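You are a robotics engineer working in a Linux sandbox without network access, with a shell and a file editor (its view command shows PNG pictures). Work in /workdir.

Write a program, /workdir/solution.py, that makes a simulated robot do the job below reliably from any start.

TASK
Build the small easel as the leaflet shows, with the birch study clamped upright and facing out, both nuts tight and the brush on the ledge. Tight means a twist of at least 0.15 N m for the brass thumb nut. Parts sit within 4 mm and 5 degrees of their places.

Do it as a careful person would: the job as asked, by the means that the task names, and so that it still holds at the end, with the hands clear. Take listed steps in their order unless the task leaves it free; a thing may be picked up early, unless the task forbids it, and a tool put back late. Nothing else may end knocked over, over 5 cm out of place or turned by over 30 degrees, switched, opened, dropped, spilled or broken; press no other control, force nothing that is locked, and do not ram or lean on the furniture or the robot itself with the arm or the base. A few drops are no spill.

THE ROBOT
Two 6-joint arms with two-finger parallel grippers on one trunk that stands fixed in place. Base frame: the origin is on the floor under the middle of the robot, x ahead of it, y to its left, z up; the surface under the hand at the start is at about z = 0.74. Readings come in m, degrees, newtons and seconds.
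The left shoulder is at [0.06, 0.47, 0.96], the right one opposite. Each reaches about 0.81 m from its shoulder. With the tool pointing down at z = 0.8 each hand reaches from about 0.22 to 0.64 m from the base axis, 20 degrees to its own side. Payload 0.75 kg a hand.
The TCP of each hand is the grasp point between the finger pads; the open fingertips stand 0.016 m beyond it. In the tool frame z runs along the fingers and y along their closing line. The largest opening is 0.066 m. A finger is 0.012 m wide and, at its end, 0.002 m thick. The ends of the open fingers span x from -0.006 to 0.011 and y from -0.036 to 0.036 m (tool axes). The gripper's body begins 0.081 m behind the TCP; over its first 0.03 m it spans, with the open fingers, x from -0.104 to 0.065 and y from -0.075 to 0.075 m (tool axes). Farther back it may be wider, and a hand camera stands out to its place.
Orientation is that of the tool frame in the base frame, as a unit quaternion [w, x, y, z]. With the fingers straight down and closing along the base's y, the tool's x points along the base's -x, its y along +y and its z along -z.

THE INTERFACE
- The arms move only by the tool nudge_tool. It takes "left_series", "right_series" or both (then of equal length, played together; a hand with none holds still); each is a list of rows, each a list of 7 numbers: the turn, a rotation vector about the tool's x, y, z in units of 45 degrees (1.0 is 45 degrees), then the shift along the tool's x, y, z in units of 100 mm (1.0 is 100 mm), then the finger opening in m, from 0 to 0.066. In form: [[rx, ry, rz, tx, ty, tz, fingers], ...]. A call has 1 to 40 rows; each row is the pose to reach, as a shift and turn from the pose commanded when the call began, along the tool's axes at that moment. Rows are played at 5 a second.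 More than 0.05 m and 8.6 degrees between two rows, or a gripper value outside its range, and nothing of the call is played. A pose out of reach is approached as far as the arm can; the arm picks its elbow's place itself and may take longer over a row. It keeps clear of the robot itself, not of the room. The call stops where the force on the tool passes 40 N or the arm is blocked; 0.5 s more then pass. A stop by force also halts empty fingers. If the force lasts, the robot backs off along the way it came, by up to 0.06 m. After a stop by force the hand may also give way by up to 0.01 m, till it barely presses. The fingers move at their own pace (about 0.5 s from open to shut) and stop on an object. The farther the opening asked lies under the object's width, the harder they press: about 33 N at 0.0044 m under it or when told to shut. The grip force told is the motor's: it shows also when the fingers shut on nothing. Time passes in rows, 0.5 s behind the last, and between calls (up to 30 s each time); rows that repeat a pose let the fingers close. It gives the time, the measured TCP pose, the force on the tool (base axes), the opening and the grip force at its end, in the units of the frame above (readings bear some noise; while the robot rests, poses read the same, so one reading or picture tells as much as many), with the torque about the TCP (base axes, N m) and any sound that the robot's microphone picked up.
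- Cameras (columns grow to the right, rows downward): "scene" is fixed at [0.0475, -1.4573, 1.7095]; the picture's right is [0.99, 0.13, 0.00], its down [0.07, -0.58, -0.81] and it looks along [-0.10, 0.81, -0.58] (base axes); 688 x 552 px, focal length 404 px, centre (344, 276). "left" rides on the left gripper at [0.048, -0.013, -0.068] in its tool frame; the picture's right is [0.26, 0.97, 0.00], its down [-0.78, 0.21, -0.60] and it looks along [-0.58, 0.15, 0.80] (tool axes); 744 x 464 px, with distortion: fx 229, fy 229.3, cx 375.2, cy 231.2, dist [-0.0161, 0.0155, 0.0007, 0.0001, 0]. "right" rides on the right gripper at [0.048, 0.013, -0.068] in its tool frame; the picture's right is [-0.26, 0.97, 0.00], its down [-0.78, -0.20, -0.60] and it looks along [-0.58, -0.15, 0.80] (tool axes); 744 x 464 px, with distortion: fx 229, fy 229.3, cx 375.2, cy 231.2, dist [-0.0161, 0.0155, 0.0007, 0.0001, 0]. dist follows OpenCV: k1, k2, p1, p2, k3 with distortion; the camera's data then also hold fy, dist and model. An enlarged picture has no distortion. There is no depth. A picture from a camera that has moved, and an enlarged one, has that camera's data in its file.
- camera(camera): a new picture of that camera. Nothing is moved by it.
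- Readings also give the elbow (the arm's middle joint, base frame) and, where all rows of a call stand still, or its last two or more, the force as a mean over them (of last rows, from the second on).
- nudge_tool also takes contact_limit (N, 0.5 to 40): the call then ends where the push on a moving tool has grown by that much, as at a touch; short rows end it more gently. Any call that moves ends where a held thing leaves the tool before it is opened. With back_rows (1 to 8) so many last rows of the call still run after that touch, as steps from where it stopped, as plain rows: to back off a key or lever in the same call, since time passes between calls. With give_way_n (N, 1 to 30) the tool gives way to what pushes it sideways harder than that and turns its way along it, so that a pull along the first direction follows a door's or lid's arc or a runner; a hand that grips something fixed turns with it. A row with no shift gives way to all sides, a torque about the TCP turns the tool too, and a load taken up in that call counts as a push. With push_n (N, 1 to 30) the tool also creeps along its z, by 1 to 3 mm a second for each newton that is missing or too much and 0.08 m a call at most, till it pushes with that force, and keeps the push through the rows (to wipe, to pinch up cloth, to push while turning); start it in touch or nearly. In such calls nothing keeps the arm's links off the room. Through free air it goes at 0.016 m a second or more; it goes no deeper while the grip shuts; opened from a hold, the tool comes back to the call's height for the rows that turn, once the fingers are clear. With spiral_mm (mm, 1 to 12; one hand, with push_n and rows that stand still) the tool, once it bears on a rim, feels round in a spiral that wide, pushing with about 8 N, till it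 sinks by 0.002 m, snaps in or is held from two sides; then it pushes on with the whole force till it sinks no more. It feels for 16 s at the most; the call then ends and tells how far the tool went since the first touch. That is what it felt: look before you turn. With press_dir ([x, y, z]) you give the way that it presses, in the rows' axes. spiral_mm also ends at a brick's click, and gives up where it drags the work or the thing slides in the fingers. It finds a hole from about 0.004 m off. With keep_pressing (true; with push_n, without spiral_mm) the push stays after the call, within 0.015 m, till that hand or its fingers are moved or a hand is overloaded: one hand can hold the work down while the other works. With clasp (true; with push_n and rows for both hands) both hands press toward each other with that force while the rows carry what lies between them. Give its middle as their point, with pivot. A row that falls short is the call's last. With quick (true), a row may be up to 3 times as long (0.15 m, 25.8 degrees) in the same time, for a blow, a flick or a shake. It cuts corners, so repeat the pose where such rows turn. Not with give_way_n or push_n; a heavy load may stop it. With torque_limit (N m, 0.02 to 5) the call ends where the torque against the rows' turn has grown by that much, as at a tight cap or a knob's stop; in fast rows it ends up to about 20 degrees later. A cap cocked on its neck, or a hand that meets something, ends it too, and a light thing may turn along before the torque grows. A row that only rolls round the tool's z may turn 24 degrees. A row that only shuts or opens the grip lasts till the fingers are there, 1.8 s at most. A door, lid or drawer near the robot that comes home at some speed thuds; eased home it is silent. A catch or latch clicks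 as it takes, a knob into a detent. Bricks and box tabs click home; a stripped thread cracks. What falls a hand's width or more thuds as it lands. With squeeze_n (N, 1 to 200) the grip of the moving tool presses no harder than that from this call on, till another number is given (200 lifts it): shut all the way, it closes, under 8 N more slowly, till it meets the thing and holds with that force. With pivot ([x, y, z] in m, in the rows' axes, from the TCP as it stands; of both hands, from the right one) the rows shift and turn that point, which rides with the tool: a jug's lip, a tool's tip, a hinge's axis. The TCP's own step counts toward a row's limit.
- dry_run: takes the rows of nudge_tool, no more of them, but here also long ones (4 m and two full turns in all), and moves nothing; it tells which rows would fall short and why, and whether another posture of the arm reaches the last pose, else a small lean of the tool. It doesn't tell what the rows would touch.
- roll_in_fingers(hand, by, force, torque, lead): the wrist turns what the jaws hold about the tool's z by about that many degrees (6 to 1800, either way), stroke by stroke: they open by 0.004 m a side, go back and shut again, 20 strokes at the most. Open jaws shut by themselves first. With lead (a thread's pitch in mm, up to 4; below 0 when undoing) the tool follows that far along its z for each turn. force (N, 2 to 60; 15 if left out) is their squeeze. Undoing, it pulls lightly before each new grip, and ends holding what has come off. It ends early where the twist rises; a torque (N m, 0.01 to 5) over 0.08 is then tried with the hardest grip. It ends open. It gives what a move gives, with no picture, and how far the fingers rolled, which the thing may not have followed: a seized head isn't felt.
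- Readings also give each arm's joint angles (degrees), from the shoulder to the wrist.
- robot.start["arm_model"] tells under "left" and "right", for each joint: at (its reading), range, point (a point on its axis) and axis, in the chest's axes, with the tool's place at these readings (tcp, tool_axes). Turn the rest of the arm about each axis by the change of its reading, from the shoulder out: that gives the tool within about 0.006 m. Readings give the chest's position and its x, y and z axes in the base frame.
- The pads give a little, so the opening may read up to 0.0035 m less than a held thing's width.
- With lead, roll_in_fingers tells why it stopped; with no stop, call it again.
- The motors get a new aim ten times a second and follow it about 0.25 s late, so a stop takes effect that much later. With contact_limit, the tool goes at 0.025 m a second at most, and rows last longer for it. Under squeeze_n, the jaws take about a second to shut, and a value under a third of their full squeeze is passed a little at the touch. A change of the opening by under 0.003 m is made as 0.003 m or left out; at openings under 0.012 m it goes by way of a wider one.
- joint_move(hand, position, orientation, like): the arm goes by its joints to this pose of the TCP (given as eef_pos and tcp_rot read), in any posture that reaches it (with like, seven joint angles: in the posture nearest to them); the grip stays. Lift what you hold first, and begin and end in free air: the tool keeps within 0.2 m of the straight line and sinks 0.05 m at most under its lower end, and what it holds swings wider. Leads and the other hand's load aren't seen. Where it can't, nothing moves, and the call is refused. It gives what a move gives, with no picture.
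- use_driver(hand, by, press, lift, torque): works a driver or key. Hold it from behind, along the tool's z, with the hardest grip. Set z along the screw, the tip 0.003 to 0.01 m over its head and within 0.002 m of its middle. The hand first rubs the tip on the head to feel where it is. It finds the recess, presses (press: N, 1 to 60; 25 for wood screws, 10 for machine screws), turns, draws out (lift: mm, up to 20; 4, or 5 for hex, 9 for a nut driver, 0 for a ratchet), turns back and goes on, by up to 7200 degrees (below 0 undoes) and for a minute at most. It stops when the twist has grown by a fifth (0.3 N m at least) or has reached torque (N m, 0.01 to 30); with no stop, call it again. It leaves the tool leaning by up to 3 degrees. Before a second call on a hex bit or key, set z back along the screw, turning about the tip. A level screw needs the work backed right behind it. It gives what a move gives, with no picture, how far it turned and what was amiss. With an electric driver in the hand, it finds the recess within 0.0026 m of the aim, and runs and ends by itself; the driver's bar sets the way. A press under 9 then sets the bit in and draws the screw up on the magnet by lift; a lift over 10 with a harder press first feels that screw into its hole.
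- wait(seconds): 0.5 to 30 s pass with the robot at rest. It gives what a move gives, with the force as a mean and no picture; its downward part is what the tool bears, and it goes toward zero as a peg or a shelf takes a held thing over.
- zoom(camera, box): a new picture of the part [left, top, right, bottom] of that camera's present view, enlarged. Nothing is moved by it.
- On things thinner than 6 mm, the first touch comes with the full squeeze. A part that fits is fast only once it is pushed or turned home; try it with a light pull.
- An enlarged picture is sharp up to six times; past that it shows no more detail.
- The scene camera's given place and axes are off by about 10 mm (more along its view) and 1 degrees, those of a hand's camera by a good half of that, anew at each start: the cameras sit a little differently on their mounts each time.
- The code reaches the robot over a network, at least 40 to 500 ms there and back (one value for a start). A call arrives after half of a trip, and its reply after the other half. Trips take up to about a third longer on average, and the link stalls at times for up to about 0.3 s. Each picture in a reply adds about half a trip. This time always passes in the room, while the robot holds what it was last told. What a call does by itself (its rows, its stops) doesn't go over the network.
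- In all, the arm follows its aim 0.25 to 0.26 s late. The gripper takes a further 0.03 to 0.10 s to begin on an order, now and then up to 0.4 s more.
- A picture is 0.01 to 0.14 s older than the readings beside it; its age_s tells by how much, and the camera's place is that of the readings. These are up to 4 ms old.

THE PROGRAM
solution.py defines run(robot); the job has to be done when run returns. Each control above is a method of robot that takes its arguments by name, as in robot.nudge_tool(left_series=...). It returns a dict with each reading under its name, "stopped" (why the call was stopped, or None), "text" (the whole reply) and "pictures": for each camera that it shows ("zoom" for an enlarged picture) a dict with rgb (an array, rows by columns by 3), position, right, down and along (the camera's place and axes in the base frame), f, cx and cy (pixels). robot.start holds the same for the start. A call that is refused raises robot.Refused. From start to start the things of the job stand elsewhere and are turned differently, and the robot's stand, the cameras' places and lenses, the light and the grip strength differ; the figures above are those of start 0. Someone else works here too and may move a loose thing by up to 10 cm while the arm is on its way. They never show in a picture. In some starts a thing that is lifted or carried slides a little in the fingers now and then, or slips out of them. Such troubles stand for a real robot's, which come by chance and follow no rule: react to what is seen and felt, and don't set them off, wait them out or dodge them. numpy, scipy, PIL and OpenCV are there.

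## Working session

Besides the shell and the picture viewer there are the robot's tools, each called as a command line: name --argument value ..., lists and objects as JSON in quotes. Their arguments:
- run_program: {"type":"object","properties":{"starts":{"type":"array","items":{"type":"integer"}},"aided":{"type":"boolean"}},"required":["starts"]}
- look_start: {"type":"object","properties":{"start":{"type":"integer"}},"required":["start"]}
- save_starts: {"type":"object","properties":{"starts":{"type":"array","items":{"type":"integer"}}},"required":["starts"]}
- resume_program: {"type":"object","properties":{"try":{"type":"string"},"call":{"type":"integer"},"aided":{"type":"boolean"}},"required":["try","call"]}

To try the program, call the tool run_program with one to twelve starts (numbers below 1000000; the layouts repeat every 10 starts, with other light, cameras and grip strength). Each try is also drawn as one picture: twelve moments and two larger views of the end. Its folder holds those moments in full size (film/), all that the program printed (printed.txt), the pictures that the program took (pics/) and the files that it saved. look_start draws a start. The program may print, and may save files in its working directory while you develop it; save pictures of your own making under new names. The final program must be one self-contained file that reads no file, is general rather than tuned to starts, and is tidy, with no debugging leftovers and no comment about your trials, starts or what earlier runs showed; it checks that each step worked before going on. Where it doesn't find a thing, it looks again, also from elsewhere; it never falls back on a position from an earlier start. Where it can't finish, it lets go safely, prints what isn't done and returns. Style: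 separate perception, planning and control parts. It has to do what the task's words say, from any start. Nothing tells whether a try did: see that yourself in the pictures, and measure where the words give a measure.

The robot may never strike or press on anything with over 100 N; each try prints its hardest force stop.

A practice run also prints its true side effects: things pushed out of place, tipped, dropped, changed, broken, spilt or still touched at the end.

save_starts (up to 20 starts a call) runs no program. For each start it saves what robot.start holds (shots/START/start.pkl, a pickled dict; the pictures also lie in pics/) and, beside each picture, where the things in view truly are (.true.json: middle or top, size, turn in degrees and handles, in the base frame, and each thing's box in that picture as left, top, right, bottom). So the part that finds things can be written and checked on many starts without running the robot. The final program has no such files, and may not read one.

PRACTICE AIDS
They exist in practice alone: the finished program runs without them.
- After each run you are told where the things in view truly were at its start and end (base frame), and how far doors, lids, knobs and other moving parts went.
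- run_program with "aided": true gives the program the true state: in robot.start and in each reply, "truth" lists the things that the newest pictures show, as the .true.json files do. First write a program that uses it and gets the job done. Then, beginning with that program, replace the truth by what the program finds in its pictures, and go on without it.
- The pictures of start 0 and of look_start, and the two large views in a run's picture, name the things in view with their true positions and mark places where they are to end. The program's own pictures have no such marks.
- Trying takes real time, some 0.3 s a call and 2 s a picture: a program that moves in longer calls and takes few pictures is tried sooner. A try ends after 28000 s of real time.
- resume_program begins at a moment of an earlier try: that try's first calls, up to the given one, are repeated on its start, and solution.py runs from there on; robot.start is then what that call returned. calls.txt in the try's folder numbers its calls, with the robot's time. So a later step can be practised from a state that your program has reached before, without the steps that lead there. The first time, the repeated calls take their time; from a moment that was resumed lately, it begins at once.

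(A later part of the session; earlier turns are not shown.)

run_program --starts '[40,41,42,43,44,45,46,47,48,49]'

```text
start 40: the program ran to its end; ended at 773 s after 520 calls; force stops 0; side effects: ez base was pushed out of place; picture: runs/031_start40/film.png
truly, at the start (base frame, m): easel upright middle [0.475, 0.051, 0.759], turned -92.0 degrees; easel upright middle [0.485, 0.109, 0.759], turned -88.0 degrees; easel mast middle [0.465, 0.157, 0.759], turned -89.0 degrees; easel ledge middle [0.463, -0.33, 0.761], turned -179.0 degrees; birch study middle [0.625, -0.375, 0.813], turned -90.0 degrees; easel clamp block middle [0.565, -0.442, 0.763], turned 113.0 degrees; easel head rail middle [0.46, 0.212, 0.758], turned -1.0 degrees; sable brush middle [0.345, -0.12, 0.765], turned -112.0 degrees; brass thumb nut middle [0.629, 0.217, 0.759], turned -128.0 degrees; brass thumb nut middle [0.621, 0.068, 0.759], turned -179.0 degrees; easel base middle [0.507, -0.12, 0.774], turned -90.0 degrees; easel work board middle [0.49, -0.12, 0.759], turned -90.0 degrees; folded painting t-shirt middle [0.47, 0.415, 0.771], turned -89.0 degrees; folded painting t-shirt middle [0.48, 0.419, 0.75], turned -91.0 degrees
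truly, at the end (base frame, m): easel upright middle [0.596, 0.163, 0.878], turned -99.0 degrees; easel upright middle [0.575, 0.023, 0.878], turned 81.0 degrees; easel mast middle [0.588, 0.091, 0.887], turned 81.0 degrees; easel ledge middle [0.557, 0.098, 0.807], turned -99.0 degrees; birch study middle [0.566, 0.067, 0.871], turned -99.0 degrees; easel clamp block middle [0.565, -0.442, 0.763], turned 113.0 degrees; easel head rail middle [0.46, 0.228, 0.758], turned 11.0 degrees; sable brush middle [0.345, -0.12, 0.765], turned -120.0 degrees; brass thumb nut middle [0.63, 0.22, 0.759], turned -127.0 degrees; brass thumb nut middle [0.348, 0.009, 0.759], turned 84.0 degrees; folded painting t-shirt middle [0.47, 0.415, 0.771], turned -89.0 degrees; folded painting t-shirt middle [0.48, 0.419, 0.75], turned -91.0 degrees
Trying again: the ledge is not where it was
Trying again: the study does not slide
Trying again: the study does not slide
Trying again: the study does not slide
Trying again: the study does not slide
Trying again: the study does not slide
Trying again: the study is not seen
Not done: the study is not in the middle
Not in place or not tight: clamp, rail, brush, nut 1, nut 2
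calls 520 clock 773.4 real 1224 cpu 77

start 41: the program ran to its end; ended at 2089 s after 1226 calls; force stops 0; side effects: none; picture: runs/031_start41/film.png
truly, at the start (base frame, m): easel upright middle [0.425, 0.101, 0.759], turned -92.0 degrees; easel upright middle [0.435, 0.159, 0.759], turned -88.0 degrees; easel mast middle [0.415, 0.207, 0.759], turned -89.0 degrees; easel ledge middle [0.444, -0.265, 0.761], turned -177.0 degrees; birch study middle [0.575, -0.325, 0.813], turned -90.0 degrees; easel clamp block middle [0.432, -0.358, 0.763], turned 95.0 degrees; easel head rail middle [0.376, 0.279, 0.758], turned -6.0 degrees; sable brush middle [0.295, -0.07, 0.765], turned -110.0 degrees; brass thumb nut middle [0.602, 0.033, 0.759], turned -106.0 degrees; brass thumb nut middle [0.625, 0.13, 0.752], turned -89.0 degrees; easel base middle [0.457, -0.07, 0.774], turned -90.0 degrees; easel work board middle [0.44, -0.07, 0.759], turned -90.0 degrees; folded painting t-shirt middle [0.42, 0.465, 0.771], turned -89.0 degrees; folded painting t-shirt middle [0.43, 0.469, 0.75], turned -91.0 degrees
truly, at the end (base frame, m): easel upright middle [0.451, -0.143, 0.878], turned -91.0 degrees; easel upright middle [0.454, -0.003, 0.878], turned -91.0 degrees; easel mast middle [0.455, -0.074, 0.887], turned -91.0 degrees; easel ledge middle [0.423, -0.073, 0.807], turned -91.0 degrees; birch study middle [0.437, -0.067, 0.871], turned -91.0 degrees; easel clamp block middle [0.465, -0.075, 0.934], turned 89.0 degrees; easel head rail middle [0.474, -0.074, 0.972], turned -92.0 degrees; sable brush middle [0.295, -0.07, 0.765], turned -98.0 degrees; brass thumb nut middle [0.478, -0.004, 0.987], turned -141.0 degrees; brass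 thumb nut middle [0.475, -0.144, 0.987], turned 96.0 degrees; folded painting t-shirt middle [0.42, 0.465, 0.771], turned -89.0 degrees; folded painting t-shirt middle [0.43, 0.469, 0.75], turned -91.0 degrees; blue ringed brush middle [0.62, -0.512, 0.761], turned -90.0 degrees
Trying again: the nut 1 did not come up
Trying again: the nut 2 did not come up
Trying again: the nut 2 did not come up
Trying again: the base does not slide
Not done: the easel is not back in its place
Not in place or not tight: brush
calls 1226 clock 2088.8 real 3500 cpu 160

start 42: the program ran to its end; ended at 2923 s after 1907 calls; force stops 0; side effects: none; picture: runs/031_start42/film.png
truly, at the start (base frame, m): easel upright middle [0.475, 0.101, 0.759], turned -92.0 degrees; easel upright middle [0.485, 0.159, 0.759], turned -88.0 degrees; easel mast middle [0.465, 0.207, 0.759], turned -89.0 degrees; easel ledge middle [0.352, -0.338, 0.761], turned -102.0 degrees; birch study middle [0.625, -0.325, 0.813], turned -90.0 degrees; easel clamp block middle [0.493, -0.419, 0.763], turned -13.0 degrees; easel head rail middle [0.46, 0.262, 0.758], turned -1.0 degrees; sable brush middle [0.345, -0.07, 0.765], turned -94.0 degrees; brass thumb nut middle [0.372, 0.046, 0.759], turned -84.0 degrees; brass thumb nut middle [0.673, 0.243, 0.752], turned 85.0 degrees; easel base middle [0.507, -0.07, 0.774], turned -90.0 degrees; easel work board middle [0.49, -0.07, 0.759], turned -90.0 degrees
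truly, at the end (base frame, m): easel upright middle [0.515, 0.032, 0.878], turned -93.0 degrees; easel upright middle [0.509, -0.107, 0.878], turned 87.0 degrees; easel mast middle [0.514, -0.038, 0.887], turned 88.0 degrees; easel ledge middle [0.483, -0.037, 0.807], turned -92.0 degrees; birch study middle [0.496, -0.037, 0.871], turned -92.0 degrees; easel clamp block middle [0.524, -0.038, 0.934], turned -92.0 degrees; easel head rail middle [0.533, -0.038, 0.972], turned 87.0 degrees; sable brush middle [0.468, -0.035, 0.819], turned -2.0 degrees; brass thumb nut middle [0.539, 0.031, 0.987], turned -127.0 degrees; brass thumb nut middle [0.533, -0.108, 0.987], turned -109.0 degrees; folded painting t-shirt middle [0.47, 0.465, 0.771], turned -89.0 degrees; folded painting t-shirt middle [0.48, 0.469, 0.75], turned -91.0 degrees
Trying again: the nut 2 is not where it was
Trying again: the mast is not where it was
Trying again: the study does not slide
Trying again: the clamp does not go down
Trying again: the clamp does not go down
Trying again: the clamp does not go down
Trying again: the clamp does not go down
Trying again: the clamp does not go down
Trying again: the clamp does not go down
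Trying again: the clamp does not go down
Trying again: the clamp does not go down
Trying again: the clamp does not go down
Trying again: the rail does not go down
Trying again: the rail does not go down
Trying again: the rail does not go down
calls 1907 clock 2922.5 real 5291 cpu 214

start 43: the program ran to its end; ended at 649 s after 429 calls; force stops 0; side effects: none; picture: runs/031_start43/film.png
truly, at the start (base frame, m): easel upright middle [0.475, 0.151, 0.759], turned -92.0 degrees; easel upright middle [0.485, 0.209, 0.759], turned -88.0 degrees; easel mast middle [0.465, 0.257, 0.759], turned -89.0 degrees; easel ledge middle [0.407, -0.23, 0.761], turned -21.0 degrees; birch study middle [0.625, -0.275, 0.813], turned -90.0 degrees; easel clamp block middle [0.384, -0.393, 0.759], turned -35.0 degrees; easel head rail middle [0.46, 0.312, 0.758], turned -1.0 degrees; sable brush middle [0.345, -0.02, 0.765], turned -107.0 degrees; brass thumb nut middle [0.656, 0.227, 0.759], turned -163.0 degrees; brass thumb nut middle [0.655, 0.118, 0.759], turned 71.0 degrees; easel base middle [0.508, -0.02, 0.774], turned -90.0 degrees; easel work board middle [0.49, -0.02, 0.759], turned -90.0 degrees; folded painting t-shirt middle [0.47, 0.516, 0.771], turned -89.0 degrees
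truly, at the end (base frame, m): easel upright middle [0.509, -0.052, 0.878], turned -93.0 degrees; easel upright middle [0.515, 0.091, 0.878], turned -92.0 degrees; easel mast middle [0.514, 0.017, 0.887], turned -93.0 degrees; easel ledge middle [0.483, 0.02, 0.807], turned -93.0 degrees; birch study middle [0.495, -0.009, 0.871], turned -93.0 degrees; easel clamp block middle [0.384, -0.394, 0.759], turned -35.0 degrees; easel head rail middle [0.46, 0.312, 0.758], turned -1.0 degrees; sable brush middle [0.345, -0.02, 0.765], turned -95.0 degrees; brass thumb nut middle [0.349, 0.107, 0.759], turned -103.0 degrees; brass thumb nut middle [0.626, 0.07, 0.759], turned 75.0 degrees; folded painting t-shirt middle [0.47, 0.516, 0.771], turned -89.0 degrees; folded painting t-shirt middle [0.48, 0.52, 0.75], turned -91.0 degrees
Trying again: the nut 1 is not where it was
Trying again: there is no way to handle the nut 1
Trying again: there is no way to handle the nut 1
Trying again: there is no way to handle the nut 1
Trying again: there is no way to handle the nut 1
Trying again: there is no way to handle the nut 1
Trying again: there is no way to handle the nut 1
Trying again: there is no way to handle the nut 1
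Trying again: the study does not slide
Trying again: the study is not seen
Trying again: the fingers did not close on the study
Trying again: the fingers did not close on the study
Trying again: the study is not seen
Trying again: the fingers did not close on the study
Trying again: the study is not seen
Not done: the study is not in the middle
Not in place or not tight: clamp, rail, brush, nut 1, nut 2
calls 429 clock 648.9 real 937 cpu 64

start 44: the program ran to its end; ended at 874 s after 501 calls; force stops 0; side effects: ez base was pushed out of place; picture: runs/031_start44/film.png
truly, at the start (base frame, m): easel upright middle [0.475, 0.151, 0.759], turned -92.0 degrees; easel upright middle [0.485, 0.209, 0.759], turned -88.0 degrees; easel mast middle [0.465, 0.257, 0.759], turned -89.0 degrees; easel ledge middle [0.337, -0.31, 0.761], turned -93.0 degrees; birch study middle [0.625, -0.275, 0.813], turned -90.0 degrees; easel clamp block middle [0.572, -0.311, 0.763], turned 15.0 degrees; easel head rail middle [0.443, 0.327, 0.758], turned 178.0 degrees; sable brush middle [0.345, -0.02, 0.765], turned -106.0 degrees; brass thumb nut middle [0.634, 0.204, 0.759], turned -67.0 degrees; brass thumb nut middle [0.661, 0.132, 0.759], turned 148.0 degrees; easel base middle [0.508, -0.02, 0.774], turned -90.0 degrees; easel work board middle [0.49, -0.02, 0.759], turned -90.0 degrees; folded painting t-shirt middle [0.47, 0.516, 0.771], turned -89.0 degrees; folded painting t-shirt middle [0.48, 0.52, 0.75], turned -91.0 degrees
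truly, at the end (base frame, m): easel upright middle [0.588, 0.279, 0.878], turned -95.0 degrees; easel upright middle [0.575, 0.139, 0.878], turned -95.0 degrees; easel mast middle [0.584, 0.207, 0.887], turned 85.0 degrees; easel ledge middle [0.552, 0.212, 0.807], turned -95.0 degrees; birch study middle [0.563, 0.182, 0.872], turned -96.0 degrees; easel clamp block middle [0.572, -0.31, 0.763], turned 15.0 degrees; easel head rail middle [0.443, 0.341, 0.758], turned -171.0 degrees; sable brush middle [0.345, -0.02, 0.765], turned -119.0 degrees; brass thumb nut middle [0.657, 0.334, 0.759], turned -50.0 degrees; brass thumb nut middle [0.355, 0.101, 0.759], turned 50.0 degrees; folded painting t-shirt middle [0.47, 0.516, 0.771], turned -89.0 degrees; folded painting t-shirt middle [0.48, 0.52, 0.75], turned -91.0 degrees
Trying again: the left arm has no free way
Trying again: the study does not slide
Trying again: the right arm cannot reach that far
Trying again: the right arm cannot reach that far
Trying again: the right arm cannot reach that far
Trying again: the right arm cannot reach that far
Not done: the study is not in the middle
Not in place or not tight: clamp, rail, brush, nut 1, nut 2
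calls 501 clock 874.2 real 1409 cpu 99

start 45: the program ran to its end; ended at 1849 s after 970 calls; force stops 0; side effects: none; picture: runs/031_start45/film.png
truly, at the start (base frame, m): easel upright middle [0.425, 0.051, 0.759], turned -92.0 degrees; easel upright middle [0.435, 0.109, 0.759], turned -88.0 degrees; easel mast middle [0.415, 0.157, 0.759], turned -89.0 degrees; easel ledge middle [0.405, -0.334, 0.761], turned 1.0 degrees; birch study middle [0.575, -0.375, 0.813], turned -90.0 degrees; easel clamp block middle [0.339, -0.421, 0.763], turned 13.0 degrees; easel head rail middle [0.476, 0.202, 0.758], turned 178.0 degrees; sable brush middle [0.295, -0.12, 0.765], turned -104.0 degrees; brass thumb nut middle [0.582, 0.014, 0.759], turned 165.0 degrees; brass thumb nut middle [0.325, 0.214, 0.759], turned 86.0 degrees; easel base middle [0.457, -0.12, 0.774], turned -90.0 degrees; easel work board middle [0.44, -0.12, 0.759], turned -90.0 degrees; folded painting t-shirt middle [0.42, 0.415, 0.771], turned -89.0 degrees; folded painting t-shirt middle [0.43, 0.419, 0.75], turned -91.0 degrees
truly, at the end (base frame, m): easel upright middle [0.446, -0.191, 0.878], turned 89.0 degrees; easel upright middle [0.45, -0.052, 0.878], turned -91.0 degrees; easel mast middle [0.45, -0.121, 0.887], turned -91.0 degrees; easel ledge middle [0.419, -0.121, 0.807], turned -91.0 degrees; birch study middle [0.431, -0.122, 0.872], turned -91.0 degrees; easel clamp block middle [0.461, -0.121, 0.934], turned -91.0 degrees; easel head rail middle [0.47, -0.122, 0.972], turned 88.0 degrees; sable brush middle [0.404, -0.119, 0.819], turned -1.0 degrees; brass thumb nut middle [0.473, -0.053, 0.987], turned 43.0 degrees; brass thumb nut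 middle [0.47, -0.192, 0.987], turned -56.0 degrees; folded painting t-shirt middle [0.42, 0.415, 0.771], turned -89.0 degrees; folded painting t-shirt middle [0.43, 0.419, 0.75], turned -91.0 degrees; easel base middle [0.455, -0.122, 0.774], turned -91.0 degrees
Trying again: the fingers do not get round the mast
Trying again: the rail is not where it was
Trying again: the nut 1 is not where it was
calls 970 clock 1849.4 real 2862 cpu 122

start 46: the program ran to its end; ended at 1768 s after 1014 calls; force stops 0; side effects: none; picture: runs/031_start46/film.png
truly, at the start (base frame, m): easel upright middle [0.525, 0.151, 0.759], turned -92.0 degrees; easel upright middle [0.535, 0.209, 0.759], turned -88.0 degrees; easel mast middle [0.515, 0.257, 0.759], turned -89.0 degrees; easel ledge middle [0.523, -0.238, 0.761], turned 158.0 degrees; birch study middle [0.675, -0.275, 0.813], turned -90.0 degrees; easel clamp block middle [0.443, -0.383, 0.759], turned -15.0 degrees; easel head rail middle [0.569, 0.347, 0.758], turned 177.0 degrees; sable brush middle [0.395, -0.02, 0.765], turned -105.0 degrees; brass thumb nut middle [0.697, 0.331, 0.759], turned -173.0 degrees; brass thumb nut middle [0.416, 0.34, 0.759], turned 169.0 degrees; easel base middle [0.557, -0.02, 0.774], turned -90.0 degrees; folded painting t-shirt middle [0.52, 0.515, 0.771], turned -89.0 degrees; easel work board middle [0.54, -0.02, 0.759], turned -90.0 degrees; folded painting t-shirt middle [0.53, 0.519, 0.75], turned -91.0 degrees
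truly, at the end (base frame, m): easel upright middle [0.551, -0.09, 0.878], turned -90.0 degrees; easel upright middle [0.551, 0.05, 0.878], turned -90.0 degrees; easel mast middle [0.553, -0.02, 0.887], turned -90.0 degrees; easel ledge middle [0.521, -0.02, 0.807], turned -90.0 degrees; birch study middle [0.616, -0.268, 0.775], turned -94.0 degrees; easel clamp block middle [0.443, -0.383, 0.759], turned -15.0 degrees; easel head rail middle [0.569, 0.347, 0.758], turned 178.0 degrees; sable brush middle [0.395, -0.02, 0.765], turned -102.0 degrees; brass thumb nut middle [0.697, 0.331, 0.759], turned -173.0 degrees; brass thumb nut middle [0.416, 0.34, 0.759], turned 169.0 degrees; folded painting t-shirt middle [0.52, 0.515, 0.771], turned -89.0 degrees; folded painting t-shirt middle [0.53, 0.519, 0.75], turned -91.0 degrees
Trying again: the study has swung in the fingers
Trying again: the study is not where it was
Trying again: cannot find: study
Trying again: cannot find: study
Trying again: cannot find: study
Trying again: cannot find: study
Trying again: cannot find: study
Trying again: cannot find: study
Trying again: cannot find: study
Trying again: cannot find: study
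Trying again: cannot find: study
Trying again: cannot find: study
Trying again: cannot find: study
Trying again: cannot find: study
Not done: the study is not fitted
Not in place or not tight: study, clamp, rail, brush, nut 1, nut 2
calls 1014 clock 1767.8 real 2294 cpu 390

start 47: the program ran to its end; ended at 2155 s after 1295 calls; force stops 0; side effects: ez base was pushed out of place; picture: runs/031_start47/film.png
truly, at the start (base frame, m): easel upright middle [0.425, 0.101, 0.759], turned -92.0 degrees; easel upright middle [0.435, 0.159, 0.759], turned -88.0 degrees; easel mast middle [0.415, 0.207, 0.759], turned -89.0 degrees; easel ledge middle [0.405, -0.284, 0.761], turned 1.0 degrees; birch study middle [0.575, -0.325, 0.813], turned -90.0 degrees; easel clamp block middle [0.347, -0.451, 0.761], turned 67.0 degrees; easel head rail middle [0.41, 0.262, 0.758], turned -1.0 degrees; sable brush middle [0.295, -0.07, 0.765], turned -107.0 degrees; brass thumb nut middle [0.607, 0.179, 0.759], turned 5.0 degrees; brass thumb nut middle [0.627, -0.097, 0.752], turned -88.0 degrees; easel base middle [0.457, -0.07, 0.774], turned -90.0 degrees; easel work board middle [0.44, -0.07, 0.759], turned -90.0 degrees; folded painting t-shirt middle [0.42, 0.465, 0.771], turned -89.0 degrees; folded painting t-shirt middle [0.43, 0.469, 0.75], turned -91.0 degrees
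truly, at the end (base frame, m): easel upright middle [0.46, -0.08, 0.878], turned 85.0 degrees; easel upright middle [0.472, 0.058, 0.878], turned -95.0 degrees; easel mast middle [0.468, -0.011, 0.887], turned -95.0 degrees; easel ledge middle [0.437, -0.009, 0.807], turned -95.0 degrees; birch study middle [0.45, -0.01, 0.871], turned -95.0 degrees; easel clamp block middle [0.478, -0.012, 0.934], turned -95.0 degrees; easel head rail middle [0.487, -0.013, 0.972], turned -95.0 degrees; sable brush middle [0.295, -0.07, 0.765], turned -104.0 degrees; brass thumb nut middle [0.495, 0.056, 0.987], turned 105.0 degrees; brass thumb nut middle [0.484, -0.082, 0.987], turned 39.0 degrees; folded painting t-shirt middle [0.42, 0.465, 0.771], turned -89.0 degrees; folded painting t-shirt middle [0.43, 0.469, 0.75], turned -91.0 degrees; blue ringed brush middle [0.62, -0.512, 0.761], turned -90.0 degrees
Trying again: the study does not slide
Trying again: the study does not slide
Trying again: the base does not slide
Not done: the easel is not back in its place
Not in place or not tight: brush
calls 1295 clock 2154.7 real 3530 cpu 117

start 48: the program ran to its end; ended at 693 s after 498 calls; force stops 0; side effects: ez base was pushed out of place; picture: runs/031_start48/film.png
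truly, at the start (base frame, m): easel upright middle [0.475, 0.151, 0.759], turned -92.0 degrees; easel upright middle [0.485, 0.209, 0.759], turned -88.0 degrees; easel mast middle [0.465, 0.257, 0.759], turned -89.0 degrees; easel ledge middle [0.405, -0.228, 0.761], turned -17.0 degrees; birch study middle [0.625, -0.275, 0.813], turned -90.0 degrees; easel clamp block middle [0.519, -0.344, 0.763], turned 127.0 degrees; easel head rail middle [0.45, 0.332, 0.758], turned -162.0 degrees; sable brush middle [0.345, -0.02, 0.765], turned -107.0 degrees; brass thumb nut middle [0.659, 0.143, 0.759], turned 126.0 degrees; brass thumb nut middle [0.569, 0.324, 0.759], turned -157.0 degrees; easel base middle [0.507, -0.02, 0.774], turned -90.0 degrees; easel work board middle [0.49, -0.02, 0.759], turned -90.0 degrees; folded painting t-shirt middle [0.47, 0.515, 0.771], turned -89.0 degrees; folded painting t-shirt middle [0.48, 0.519, 0.75], turned -91.0 degrees
truly, at the end (base frame, m): easel upright middle [0.625, 0.302, 0.878], turned -106.0 degrees; easel upright middle [0.586, 0.166, 0.878], turned 74.0 degrees; easel mast middle [0.607, 0.233, 0.887], turned -106.0 degrees; easel ledge middle [0.577, 0.244, 0.807], turned -106.0 degrees; birch study middle [0.582, 0.211, 0.871], turned -106.0 degrees; easel clamp block middle [0.519, -0.344, 0.763], turned 127.0 degrees; easel head rail middle [0.45, 0.335, 0.758], turned -159.0 degrees; sable brush middle [0.345, -0.02, 0.765], turned -122.0 degrees; brass thumb nut middle [0.365, 0.1, 0.759], turned 19.0 degrees; brass thumb nut middle [0.586, 0.373, 0.752], turned 164.0 degrees; folded painting t-shirt middle [0.47, 0.515, 0.771], turned -89.0 degrees; folded painting t-shirt middle [0.48, 0.519, 0.75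], turned -91.0 degrees
Trying again: the study does not slide
Trying again: the study does not slide
Trying again: the study does not slide
Trying again: the right arm cannot reach that far
Trying again: the right arm cannot reach that far
Trying again: the right arm cannot reach that far
Not done: the study is not in the middle
Not in place or not tight: clamp, rail, brush, nut 1, nut 2
calls 498 clock 692.9 real 1141 cpu 76

start 49: the program ran to its end; ended at 1653 s after 1048 calls; force stops 0; side effects: none; picture: runs/031_start49/film.png
truly, at the start (base frame, m): easel upright middle [0.425, 0.101, 0.759], turned -92.0 degrees; easel upright middle [0.435, 0.159, 0.759], turned -88.0 degrees; easel mast middle [0.415, 0.207, 0.759], turned -89.0 degrees; easel ledge middle [0.412, -0.246, 0.761], turned -7.0 degrees; birch study middle [0.575, -0.325, 0.813], turned -90.0 degrees; easel clamp block middle [0.311, -0.389, 0.763], turned 147.0 degrees; easel head rail middle [0.41, 0.262, 0.758], turned -1.0 degrees; sable brush middle [0.295, -0.07, 0.765], turned -110.0 degrees; brass thumb nut middle [0.609, 0.08, 0.759], turned 63.0 degrees; brass thumb nut middle [0.582, -0.095, 0.759], turned 54.0 degrees; folded painting t-shirt middle [0.42, 0.465, 0.771], turned -89.0 degrees; easel base middle [0.457, -0.07, 0.774], turned -90.0 degrees; easel work board middle [0.44, -0.07, 0.759], turned -90.0 degrees; folded painting t-shirt middle [0.43, 0.469, 0.75], turned -91.0 degrees
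truly, at the end (base frame, m): easel upright middle [0.445, -0.142, 0.878], turned 88.0 degrees; easel upright middle [0.449, -0.003, 0.878], turned -92.0 degrees; easel mast middle [0.45, -0.072, 0.887], turned -92.0 degrees; easel ledge middle [0.418, -0.072, 0.807], turned -92.0 degrees; birch study middle [0.431, -0.071, 0.872], turned -91.0 degrees; easel clamp block middle [0.46, -0.072, 0.934], turned -92.0 degrees; easel head rail middle [0.469, -0.073, 0.972], turned 89.0 degrees; sable brush middle [0.403, -0.071, 0.819], turned -2.0 degrees; brass thumb nut middle [0.473, -0.004, 0.987], turned -14.0 degrees; brass thumb nut middle [0.469, -0.142, 0.987], turned 8.0 degrees; folded painting t-shirt middle [0.42, 0.465, 0.771], turned -89.0 degrees; folded painting t-shirt middle [0.43, 0.469, 0.75], turned -91.0 degrees; blue ringed brush middle [0.62, -0.512, 0.761], turned -90.0 degrees
calls 1048 clock 1652.9 real 2877 cpu 91
```

```bash
cd /workdir; for s in 40 41 42 43 44 45 47 48 49; do echo "== $s"; awk '/STEP 8/{f=1} /STEP 9/{f=0} f' runs/031_start$s/log.txt | grep -E "drag|TROUBLE" | cut -c1-175 | head -14; done
```

```text
== 40
 296   455 PLAN drag study 25 [right,pinch[  0. -45.  70.] z[ 0.  1. -0.] y[-1. -0. -0.],10] [ 474.6 -116.1  809.7]
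 311   486   * drag study [-35.9 -66.5  59.6] yaw 1.0 wrist 1.2 friction 1.2 study [-35.9 -66.5  59.6] [-0.   0.2  1. ]
 314   488   * drag study [-36.2 -60.1  59.6] yaw 0.9 wrist 1.1 friction 1.8 study [-36.2 -60.1  59.6] [0.  0.1 0.9]
 317   490   * drag study [-36.7 -50.3  59.7] yaw 0.8 wrist 1.0 friction 1.9 study [-36.7 -50.3  59.7] [-0.   0.   0.8]
 320   491   * drag study [-36.5 -41.6  59.7] yaw 0.8 wrist 1.1 friction 1.9 study [-36.5 -41.6  59.7] [ 0.  -0.1  0.8]
 325   496   * drag study [-36.3 -41.4  60. ] yaw 0.6 wrist 1.2 friction 1.9 study [-36.3 -41.4  60. ] [0.1 1.2 0.5]
 327   504 PLAN drag study 15 [right,pinch[  0.  -83.5  63. ] z[ 0.1  1.  -0. ] y[-1.   0.1 -0. ],15] [ 474.7 -115.6  809.7]
 339   527   * drag study [-36.3 -34.   59.8] yaw -1.3 wrist 0.5 friction 1.3 study [-36.3 -34.   59.8] [ 0.1  0.8 -1.3]
 342   529   * drag study [-35.4 -28.3  59.7] yaw -0.5 wrist 2.3 friction 2.5 study [-35.4 -28.3  59.7] [-0.2  0.5 -0.4]
 345   530   * drag study [-34.9 -27.6  60. ] yaw -0.2 wrist 2.1 friction 2.5 study [-34.9 -27.6  60. ] [-0.4  0.7 -0.2]
 345   530 TROUBLE the study does not slide
 351   542 PLAN drag study 11 [right,pinch[  0.  -83.5  63. ] z[ 0.1  1.  -0. ] y[-1.   0.1 -0. ],11] [ 476.1 -111.9  809.7]
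 363   565   * drag study [-35.2 -28.3  59.6] yaw -0.1 wrist 0.9 friction 2.2 study [-35.2 -28.3  59.6] [-0.1  0.9 -0.1]
 366   567   * drag study [-35.  -27.7  60.1] yaw -0.2 wrist 1.2 friction 2.5 study [-35.  -27.7  60.1] [-0.3  0.8 -0.2]
== 41
 335   550 PLAN drag study 25 [right,pinch[  0. -45.  70.] z[ 0.  1. -0.] y[-1. -0. -0.],10] [419.  -69.5 809.5]
 348   578   * drag study [-35.7 -67.9  59.4] yaw 0.5 wrist 0.8 friction 1.6 study [-35.7 -67.9  59.4] [-0.1 -0.1  0.5]
 351   580   * drag study [-35.9 -59.5  59.4] yaw 0.8 wrist 1.0 friction 2.2 study [-35.9 -59.5  59.4] [-0.1 -0.1  0.7]
 354   582   * drag study [-36.3 -51.2  59.5] yaw 0.6 wrist 0.9 friction 2.5 study [-36.3 -51.2  59.5] [-0.1 -0.   0.6]
 357   584   * drag study [-36.7 -42.   59.7] yaw 0.6 wrist 0.9 friction 2.5 study [-36.7 -42.   59.7] [-0.1 -0.   0.6]
 362   589   * drag study [-36.7 -41.6  59.9] yaw 0.2 wrist 0.9 friction 2.5 study [-36.7 -41.6  59.9] [0.1 1.4 0.2]
 364   598 PLAN drag study 15 [right,pinch[  0.  -83.5  63. ] z[ 0.  1. -0.] y[-1. -0. -0.],15] [419.3 -68.8 809.5]
 376   624   * drag study [-36.3 -34.2  59.4] yaw 0.4 wrist 0.7 friction 1.7 study [-36.3 -34.2  59.4] [0.  0.2 0.4]
 379   626   * drag study [-36.4 -26.3  59.6] yaw 0.6 wrist 0.9 friction 2.3 study [-36.4 -26.3  59.6] [-0.   0.2  0.6]
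 382   628   * drag study [-36.8 -16.7  59.8] yaw 0.6 wrist 1.0 friction 2.5 study [-36.8 -16.7  59.8] [-0.1  0.3  0.6]
 385   630   * drag study [-37.4  -8.2  60. ] yaw 0.2 wrist 0.5 friction 2.5 study [-37.4  -8.2  60. ] [0.1 1.6 0.1]
 388   632   * drag study [-37.6  -1.   59.9] yaw 0.1 wrist 0.4 friction 2.5 study [-37.6  -1.   59.9] [0.  1.8 0.1]
 391   634   * drag study [-37.5   0.7  60. ] yaw 0.0 wrist 0.4 friction 2.2 study [-37.5   0.7  60. ] [0.1 1.8 0. ]
 394   635   * drag study [-35.5  -2.4  59.6] yaw -0.3 wrist 0.1 friction 1.3 study [-35.5  -2.4  59.6] [-0.   1.7 -0.3]
== 42
 293   480 PLAN drag study 25 [right,pinch[  0. -45.  70.] z[ 0.  1. -0.] y[-1. -0. -0.],10] [471.8 -60.2 809.7]
 306   508   * drag study [-35.7 -68.7  59.2] yaw 0.5 wrist 0.5 friction 1.7 study [-35.7 -68.7  59.2] [0.  0.2 0.4]
 309   510   * drag study [-36.1 -59.9  59.1] yaw 0.7 wrist 0.7 friction 2.2 study [-36.1 -59.9  59.1] [0.  0.1 0.7]
 312   512   * drag study [-36.4 -49.8  59.2] yaw 0.7 wrist 0.7 friction 2.4 study [-36.4 -49.8  59.2] [0.1 0.1 0.7]
 315   514   * drag study [-36.8 -41.9  59.3] yaw 0.7 wrist 0.6 friction 2.4 study [-36.8 -41.9  59.3] [0.1 0.2 0.7]
 320   519   * drag study [-36.7 -41.5  59.6] yaw 0.5 wrist 0.7 friction 2.4 study [-36.7 -41.5  59.6] [0.2 1.3 0.5]
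 322   528 PLAN drag study 15 [right,pinch[  0.  -83.5  63. ] z[ 0.1  1.  -0. ] y[-1.   0.1 -0. ],15] [472.2 -59.6 809.7]
 334   554   * drag study [-35.7 -31.7  59.2] yaw -0.6 wrist 0.8 friction 0.8 study [-35.7 -31.7  59.2] [ 0.   0.4 -0.6]
 337   556   * drag study [-35.3 -28.4  59.3] yaw -0.2 wrist 2.1 friction 2.2 study [-35.3 -28.4  59.3] [-0.   0.4 -0.2]
 340   558   * drag study [-35.2 -28.2  59.5] yaw -0.2 wrist 1.9 friction 2.5 study [-35.2 -28.2  59.5] [-0.1  0.7 -0.2]
 343   560   * drag study [-34.8 -28.1  62. ] yaw -0.1 wrist 1.4 friction 2.5 study [-34.8 -28.1  62. ] [-1.5  2.3 -0. ]
 346   563   * drag study [-34.2  -6.5  58.6] yaw -0.6 wrist 0.3 friction 2.5 study [-34.2  -6.5  58.6] [-0.4  1.6 -0.6]
 349   566   * drag study [-34.2 -27.2  64.9] yaw -0.2 wrist 0.2 friction 2.5 study [-34.2 -27.2  64.9] [-2.9  2.4 -0.2]
 349   566 TROUBLE the study does not slide
== 43
 303   438 PLAN drag study 26 [right,pinch[  0. -45.  70.] z[ 0.  1. -0.] y[-1. -0. -0.],10] [478.1 -17.2 809.7]
 316   464   * drag study [-35.7 -68.8  59.2] yaw 0.9 wrist 0.7 friction 1.3 study [-35.7 -68.8  59.2] [-0.1  0.3  0.9]
 319   465   * drag study [-36.  -58.3  59.1] yaw 0.9 wrist 0.7 friction 1.0 study [-36.  -58.3  59.1] [0.  0.1 0.9]
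 322   467   * drag study [-36.  -52.1  59.1] yaw 0.7 wrist 0.5 friction 1.3 study [-36.  -52.1  59.1] [0.  0.1 0.7]
 325   468   * drag study [-36.  -43.   59.2] yaw 0.8 wrist 0.6 friction 1.4 study [-36.  -43.   59.2] [-0.   0.2  0.7]
 330   472   * drag study [-35.9 -43.   59.4] yaw 0.5 wrist 0.4 friction 1.4 study [-35.9 -43.   59.4] [0.  1.2 0.5]
 332   481 PLAN drag study 16 [right,pinch[  0.  -83.5  45. ] z[ 0.1  1.  -0. ] y[-1.   0.1 -0. ],16] [478.2 -16.8 809.7]
 344   504   * drag study [-35.3 -40.9  59.1] yaw -0.2 wrist 0.5 friction 1.2 study [-35.3 -40.9  59.1] [-0.   0.2 -0.2]
 347   506   * drag study [-36.9 -31.3  59.4] yaw -0.6 wrist 1.9 friction 0.9 study [-36.9 -31.3  59.4] [ 0.   0.4 -0.6]
 350   507   * drag study [-35.3 -28.5  59.4] yaw -0.4 wrist 2.2 friction 2.5 study [-35.3 -28.5  59.4] [-0.   0.4 -0.4]
 353   509   * drag study [-35.2 -28.5  59.6] yaw -0.4 wrist 1.9 friction 2.5 study [-35.2 -28.5  59.6] [-0.2  0.6 -0.4]
 356   511   * drag study [-34.1 -22.2  59.5] yaw -0.0 wrist 1.4 friction 2.5 study [-34.1 -22.2  59.5] [ 0.4  1.4 -0.1]
 359   513   * drag study [-33.7  -7.   58.6] yaw 0.5 wrist 0.8 friction 2.5 study [-33.7  -7.   58.6] [-0.1  1.8  0.5]
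 362   515   * drag study [-37.6   4.6  59.5] yaw -3.3 wrist 0.1 friction 2.5 study [-37.6   4.6  59.5] [ 3.3  1.7 -3.2]
== 44
 274   509 PLAN drag study 25 [right,pinch[  0. -45.  70.] z[ 0.  1. -0.] y[-1. -0. -0.],10] [467.6 -19.5 810. ]
 287   539   * drag study [-36.  -68.4  59.8] yaw 0.9 wrist 1.1 friction 1.4 study [-36.  -68.4  59.8] [-0.1  0.3  0.9]
 290   542   * drag study [-36.3 -58.4  59.9] yaw 1.0 wrist 1.2 friction 1.5 study [-36.3 -58.4  59.9] [-0.1 -0.1  1. ]
 293   544   * drag study [-36.4 -51.6  60. ] yaw 0.9 wrist 1.1 friction 2.0 study [-36.4 -51.6  60. ] [-0.1  0.1  0.9]
 296   547   * drag study [-36.9 -42.8  59.9] yaw 0.8 wrist 1.0 friction 2.3 study [-36.9 -42.8  59.9] [0.  0.1 0.8]
 301   554   * drag study [-36.  -42.9  59.8] yaw 0.3 wrist 1.1 friction 2.3 study [-36.  -42.9  59.8] [-0.   1.3  0.3]
 303   563 PLAN drag study 16 [right,pinch[  0.  -83.5  63. ] z[ 0.1  1.  -0. ] y[-1.   0.1 -0. ],16] [467.8 -18.8 810. ]
 315   590   * drag study [-35.6 -38.9  59.5] yaw -0.1 wrist 0.6 friction 1.0 study [-35.6 -38.9  59.5] [ 0.1 -0.1 -0.1]
 318   593   * drag study [-35.9 -31.9  59.6] yaw -0.8 wrist 1.7 friction 0.9 study [-35.9 -31.9  59.6] [ 0.1  0.2 -0.7]
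 321   596   * drag study [-35.1 -28.4  59.6] yaw -0.2 wrist 2.2 friction 2.5 study [-35.1 -28.4  59.6] [ 0.   0.6 -0.2]
 324   599   * drag study [-34.7 -27.6  60. ] yaw -0.1 wrist 2.0 friction 2.5 study [-34.7 -27.6  60. ] [-0.2  0.8 -0.1]
 324   599 TROUBLE the study does not slide
 330   613 PLAN drag study 11 [right,pinch[  0.  -83.5  63. ] z[ 0.1  1.  -0. ] y[-1.   0.1 -0. ],11] [469.8 -13.7 810. ]
 345   643   * drag study [-35.  -28.1  59.8] yaw -0.3 wrist 0.9 friction 2.2 study [-35.  -28.1  59.8] [-0.1  0.6 -0.3]
== 45
 334   540 PLAN drag study 26 [right,pinch[  0. -45.  70.] z[ 0.  1. -0.] y[-1. -0. -0.],11] [ 417.6 -125.6  809.6]
 347   569   * drag study [-36.2 -68.   59.5] yaw 0.8 wrist 0.7 friction 2.0 study [-36.2 -68.   59.5] [-0.   0.4  0.8]
 350   571   * drag study [-36.2 -56.   59.6] yaw 0.7 wrist 0.7 friction 1.7 study [-36.2 -56.   59.6] [ 0.  -0.1  0.7]
 353   573   * drag study [-36.8 -49.2  60. ] yaw 0.7 wrist 0.7 friction 2.0 study [-36.8 -49.2  60. ] [ 0.1 -0.   0.7]
 356   575   * drag study [-37.  -40.4  59.9] yaw 0.7 wrist 0.8 friction 1.9 study [-37.  -40.4  59.9] [0.  0.2 0.7]
 361   581   * drag study [-36.6 -40.2  60. ] yaw 0.3 wrist 0.7 friction 1.9 study [-36.6 -40.2  60. ] [0.1 1.5 0.3]
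 363   588 PLAN drag study 15 [right,pinch[  0.  -83.5  63. ] z[ 0.  1. -0.] y[-1. -0. -0.],15] [ 418.2 -125.2  809.5]
 376   614   * drag study [-35.7 -32.1  59.1] yaw 0.1 wrist 0.4 friction 1.0 study [-35.7 -32.1  59.1] [-0.  -0.3  0.1]
 379   617   * drag study [-36.  -25.8  59.5] yaw 0.5 wrist 0.8 friction 2.1 study [-36.  -25.8  59.5] [-0.2 -0.   0.5]
 382   619   * drag study [-36.3 -17.2  59.7] yaw 0.4 wrist 0.8 friction 2.5 study [-36.3 -17.2  59.7] [-0.2  0.4  0.4]
 385   621   * drag study [-37.   -6.8  59.6] yaw -0.0 wrist 0.3 friction 1.6 study [-37.   -6.8  59.6] [-0.2  1.4 -0. ]
 388   623   * drag study [-37.6  -0.7  60. ] yaw -0.1 wrist 0.2 friction 2.0 study [-37.6  -0.7  60. ] [-0.2  1.7 -0.1]
 391   625   * drag study [-37.3  -0.2  60.3] yaw -0.0 wrist 0.4 friction 2.2 study [-37.3  -0.2  60.3] [-0.3  1.4 -0. ]
 394   627   * drag study [-35.2  -2.4  59.8] yaw -0.3 wrist -0.0 friction 1.4 study [-35.2  -2.4  59.8] [-0.2  1.6 -0.3]
== 47
 279   479 PLAN drag study 25 [right,pinch[  0. -45.  70.] z[ 0.  1. -0.] y[-1. -0. -0.],10] [423.6 -74.1 809.6]
 292   508   * drag study [-36.4 -67.7  59.4] yaw 0.3 wrist 1.0 friction 1.5 study [-36.4 -67.7  59.4] [-0.1  0.5  0.3]
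 295   510   * drag study [-36.5 -59.   59.3] yaw 0.4 wrist 1.1 friction 1.9 study [-36.5 -59.   59.3] [-0.   0.2  0.4]
 298   512   * drag study [-36.2 -49.8  59.4] yaw 0.8 wrist 1.5 friction 1.8 study [-36.2 -49.8  59.4] [-0.1  0.3  0.8]
 301   515   * drag study [-36.7 -41.6  59.2] yaw 0.6 wrist 1.3 friction 2.0 study [-36.7 -41.6  59.2] [0.1 0.3 0.6]
 306   520   * drag study [-36.7 -41.4  59.7] yaw 0.6 wrist 1.2 friction 2.0 study [-36.7 -41.4  59.7] [0.1 1.5 0.6]
 309   531 PLAN drag study 15 [right,pinch[  0.  -83.5  63. ] z[ 0.1  1.  -0. ] y[-1.   0.1 -0. ],15] [423.3 -73.5 809.6]
 321   556   * drag study [-36.4 -32.8  59.5] yaw -1.2 wrist 0.8 friction 1.0 study [-36.4 -32.8  59.5] [ 0.1  0.7 -1.2]
 324   559   * drag study [-35.3 -28.6  59.4] yaw -0.5 wrist 2.3 friction 2.5 study [-35.3 -28.6  59.4] [-0.2  0.6 -0.4]
 327   561   * drag study [-35.4 -26.9  59.2] yaw -0.4 wrist 1.8 friction 2.5 study [-35.4 -26.9  59.2] [-0.3  1.1 -0.4]
 330   564   * drag study [-36.6 -28.1  60.1] yaw -0.3 wrist 1.6 friction 2.5 study [-36.6 -28.1  60.1] [-0.4  2.2 -0.2]
 333   567   * drag study [-34.2  -6.8  58.9] yaw 0.1 wrist 0.9 friction 2.5 study [-34.2  -6.8  58.9] [-0.5  1.3  0.1]
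 336   570   * drag study [-34.3  -6.1  58.8] yaw -0.4 wrist 0.4 friction 2.5 study [-34.3  -6.1  58.8] [-0.3  1.5 -0.4]
 336   570 TROUBLE the study does not slide
== 48
 255   389 PLAN drag study 25 [right,pinch[  0. -45.  70.] z[ 0.  1. -0.] y[-1. -0. -0.],10] [466.8  -8.  809.6]
 269   418   * drag study [-35.9 -67.5  59.5] yaw 0.5 wrist 1.6 friction 1.4 study [-35.9 -67.5  59.5] [-0.1  0.3  0.5]
 272   420   * drag study [-35.8 -59.5  59.6] yaw 0.6 wrist 1.8 friction 1.9 study [-35.8 -59.5  59.6] [-0.1  0.4  0.6]
 275   422   * drag study [-36.1 -49.8  59.9] yaw 0.6 wrist 1.9 friction 2.0 study [-36.1 -49.8  59.9] [-0.1  0.1  0.6]
 278   424   * drag study [-36.3 -42.1  60. ] yaw 0.6 wrist 2.0 friction 2.2 study [-36.3 -42.1  60. ] [-0.2  0.1  0.6]
 283   429   * drag study [-35.5 -42.1  59.7] yaw -0.1 wrist 1.8 friction 2.2 study [-35.5 -42.1  59.7] [-0.1  1.3 -0.1]
 286   440 PLAN drag study 16 [right,pinch[  0.  -83.5  63. ] z[ 0.1  1.  -0. ] y[-1.   0.1 -0. ],16] [466.9  -7.5 809.6]
 298   465   * drag study [-36.1 -39.6  59.5] yaw -0.7 wrist 0.6 friction 1.1 study [-36.1 -39.6  59.5] [ 0.   0.4 -0.7]
 301   466   * drag study [-35.7 -31.7  59.3] yaw -0.4 wrist 2.3 friction 1.1 study [-35.7 -31.7  59.3] [ 0.   0.1 -0.4]
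 304   468   * drag study [-35.4 -28.5  59.2] yaw -0.3 wrist 2.6 friction 2.5 study [-35.4 -28.5  59.2] [ 0.   0.3 -0.3]
 307   470   * drag study [-35.1 -22.7  58.8] yaw -0.2 wrist 2.1 friction 2.5 study [-35.1 -22.7  58.8] [-0.   0.8 -0.2]
 310   472   * drag study [-34.3 -25.5  62. ] yaw -0.2 wrist 1.9 friction 2.5 study [-34.3 -25.5  62. ] [ 0.4  1.4 -0.2]
 313   475   * drag study [-34.2 -28.8  65.9] yaw -0.2 wrist 1.7 friction 2.5 study [-34.2 -28.8  65.9] [-5.   2.5 -0. ]
 316   478   * drag study [-32.   -8.   55.5] yaw -2.7 wrist 0.1 friction 2.5 study [-32.   -8.   55.5] [-2.1  1.8 -2.6]
== 49
 279   420 PLAN drag study 22 [right,pinch[  0. -45.  70.] z[ 0.  1. -0.] y[-1. -0. -0.],7] [423.6 -70.  809.7]
 292   446   * drag study [-35.9 -59.   59.6] yaw 0.6 wrist 0.9 friction 1.7 study [-35.9 -59.   59.6] [0.  0.1 0.6]
 295   448   * drag study [-36.2 -49.5  59.6] yaw 0.6 wrist 0.9 friction 1.9 study [-36.2 -49.5  59.6] [0.  0.  0.6]
 298   449   * drag study [-36.  -42.1  59.8] yaw 0.8 wrist 1.2 friction 2.4 study [-36.  -42.1  59.8] [-0.1  0.2  0.7]
 303   454   * drag study [-36.  -42.2  59.8] yaw 0.7 wrist 1.5 friction 2.4 study [-36.  -42.2  59.8] [0.1 1.1 0.7]
 305   461 PLAN drag study 16 [right,pinch[  0.  -83.5  63. ] z[ 0.  1. -0.] y[-1. -0. -0.],16] [423.2 -69.6 809.7]
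 317   482   * drag study [-36.2 -40.7  59.4] yaw 0.6 wrist 0.2 friction 1.4 study [-36.2 -40.7  59.4] [0.  0.4 0.5]
 320   484   * drag study [-36.3 -32.4  59.4] yaw 0.6 wrist 0.2 friction 1.8 study [-36.3 -32.4  59.4] [0.  0.1 0.6]
 323   485   * drag study [-35.9 -24.6  59.2] yaw 0.7 wrist 0.4 friction 2.3 study [-35.9 -24.6  59.2] [0.  0.1 0.7]
 326   487   * drag study [-36.4 -16.   59.4] yaw 0.7 wrist 0.4 friction 2.4 study [-36.4 -16.   59.4] [0.  0.1 0.7]
 329   488   * drag study [-37.1  -7.7  60. ] yaw 0.1 wrist -0.1 friction 2.3 study [-37.1  -7.7  60. ] [-0.1  1.3  0.1]
 332   490   * drag study [-37.1   0.4  60.1] yaw 0.1 wrist -0.1 friction 2.0 study [-37.1   0.4  60.1] [-0.1  1.6  0.1]
 335   491   * drag study [-36.4   0.   59.9] yaw -0.1 wrist -0.3 friction 2.2 study [-36.4   0.   59.9] [ 0.1  1.7 -0.1]
 338   492   * drag study [-36.   -0.1  59.8] yaw -0.3 wrist -0.5 friction 2.5 study [-36.   -0.1  59.8] [ 0.2  1.7 -0.3]
```

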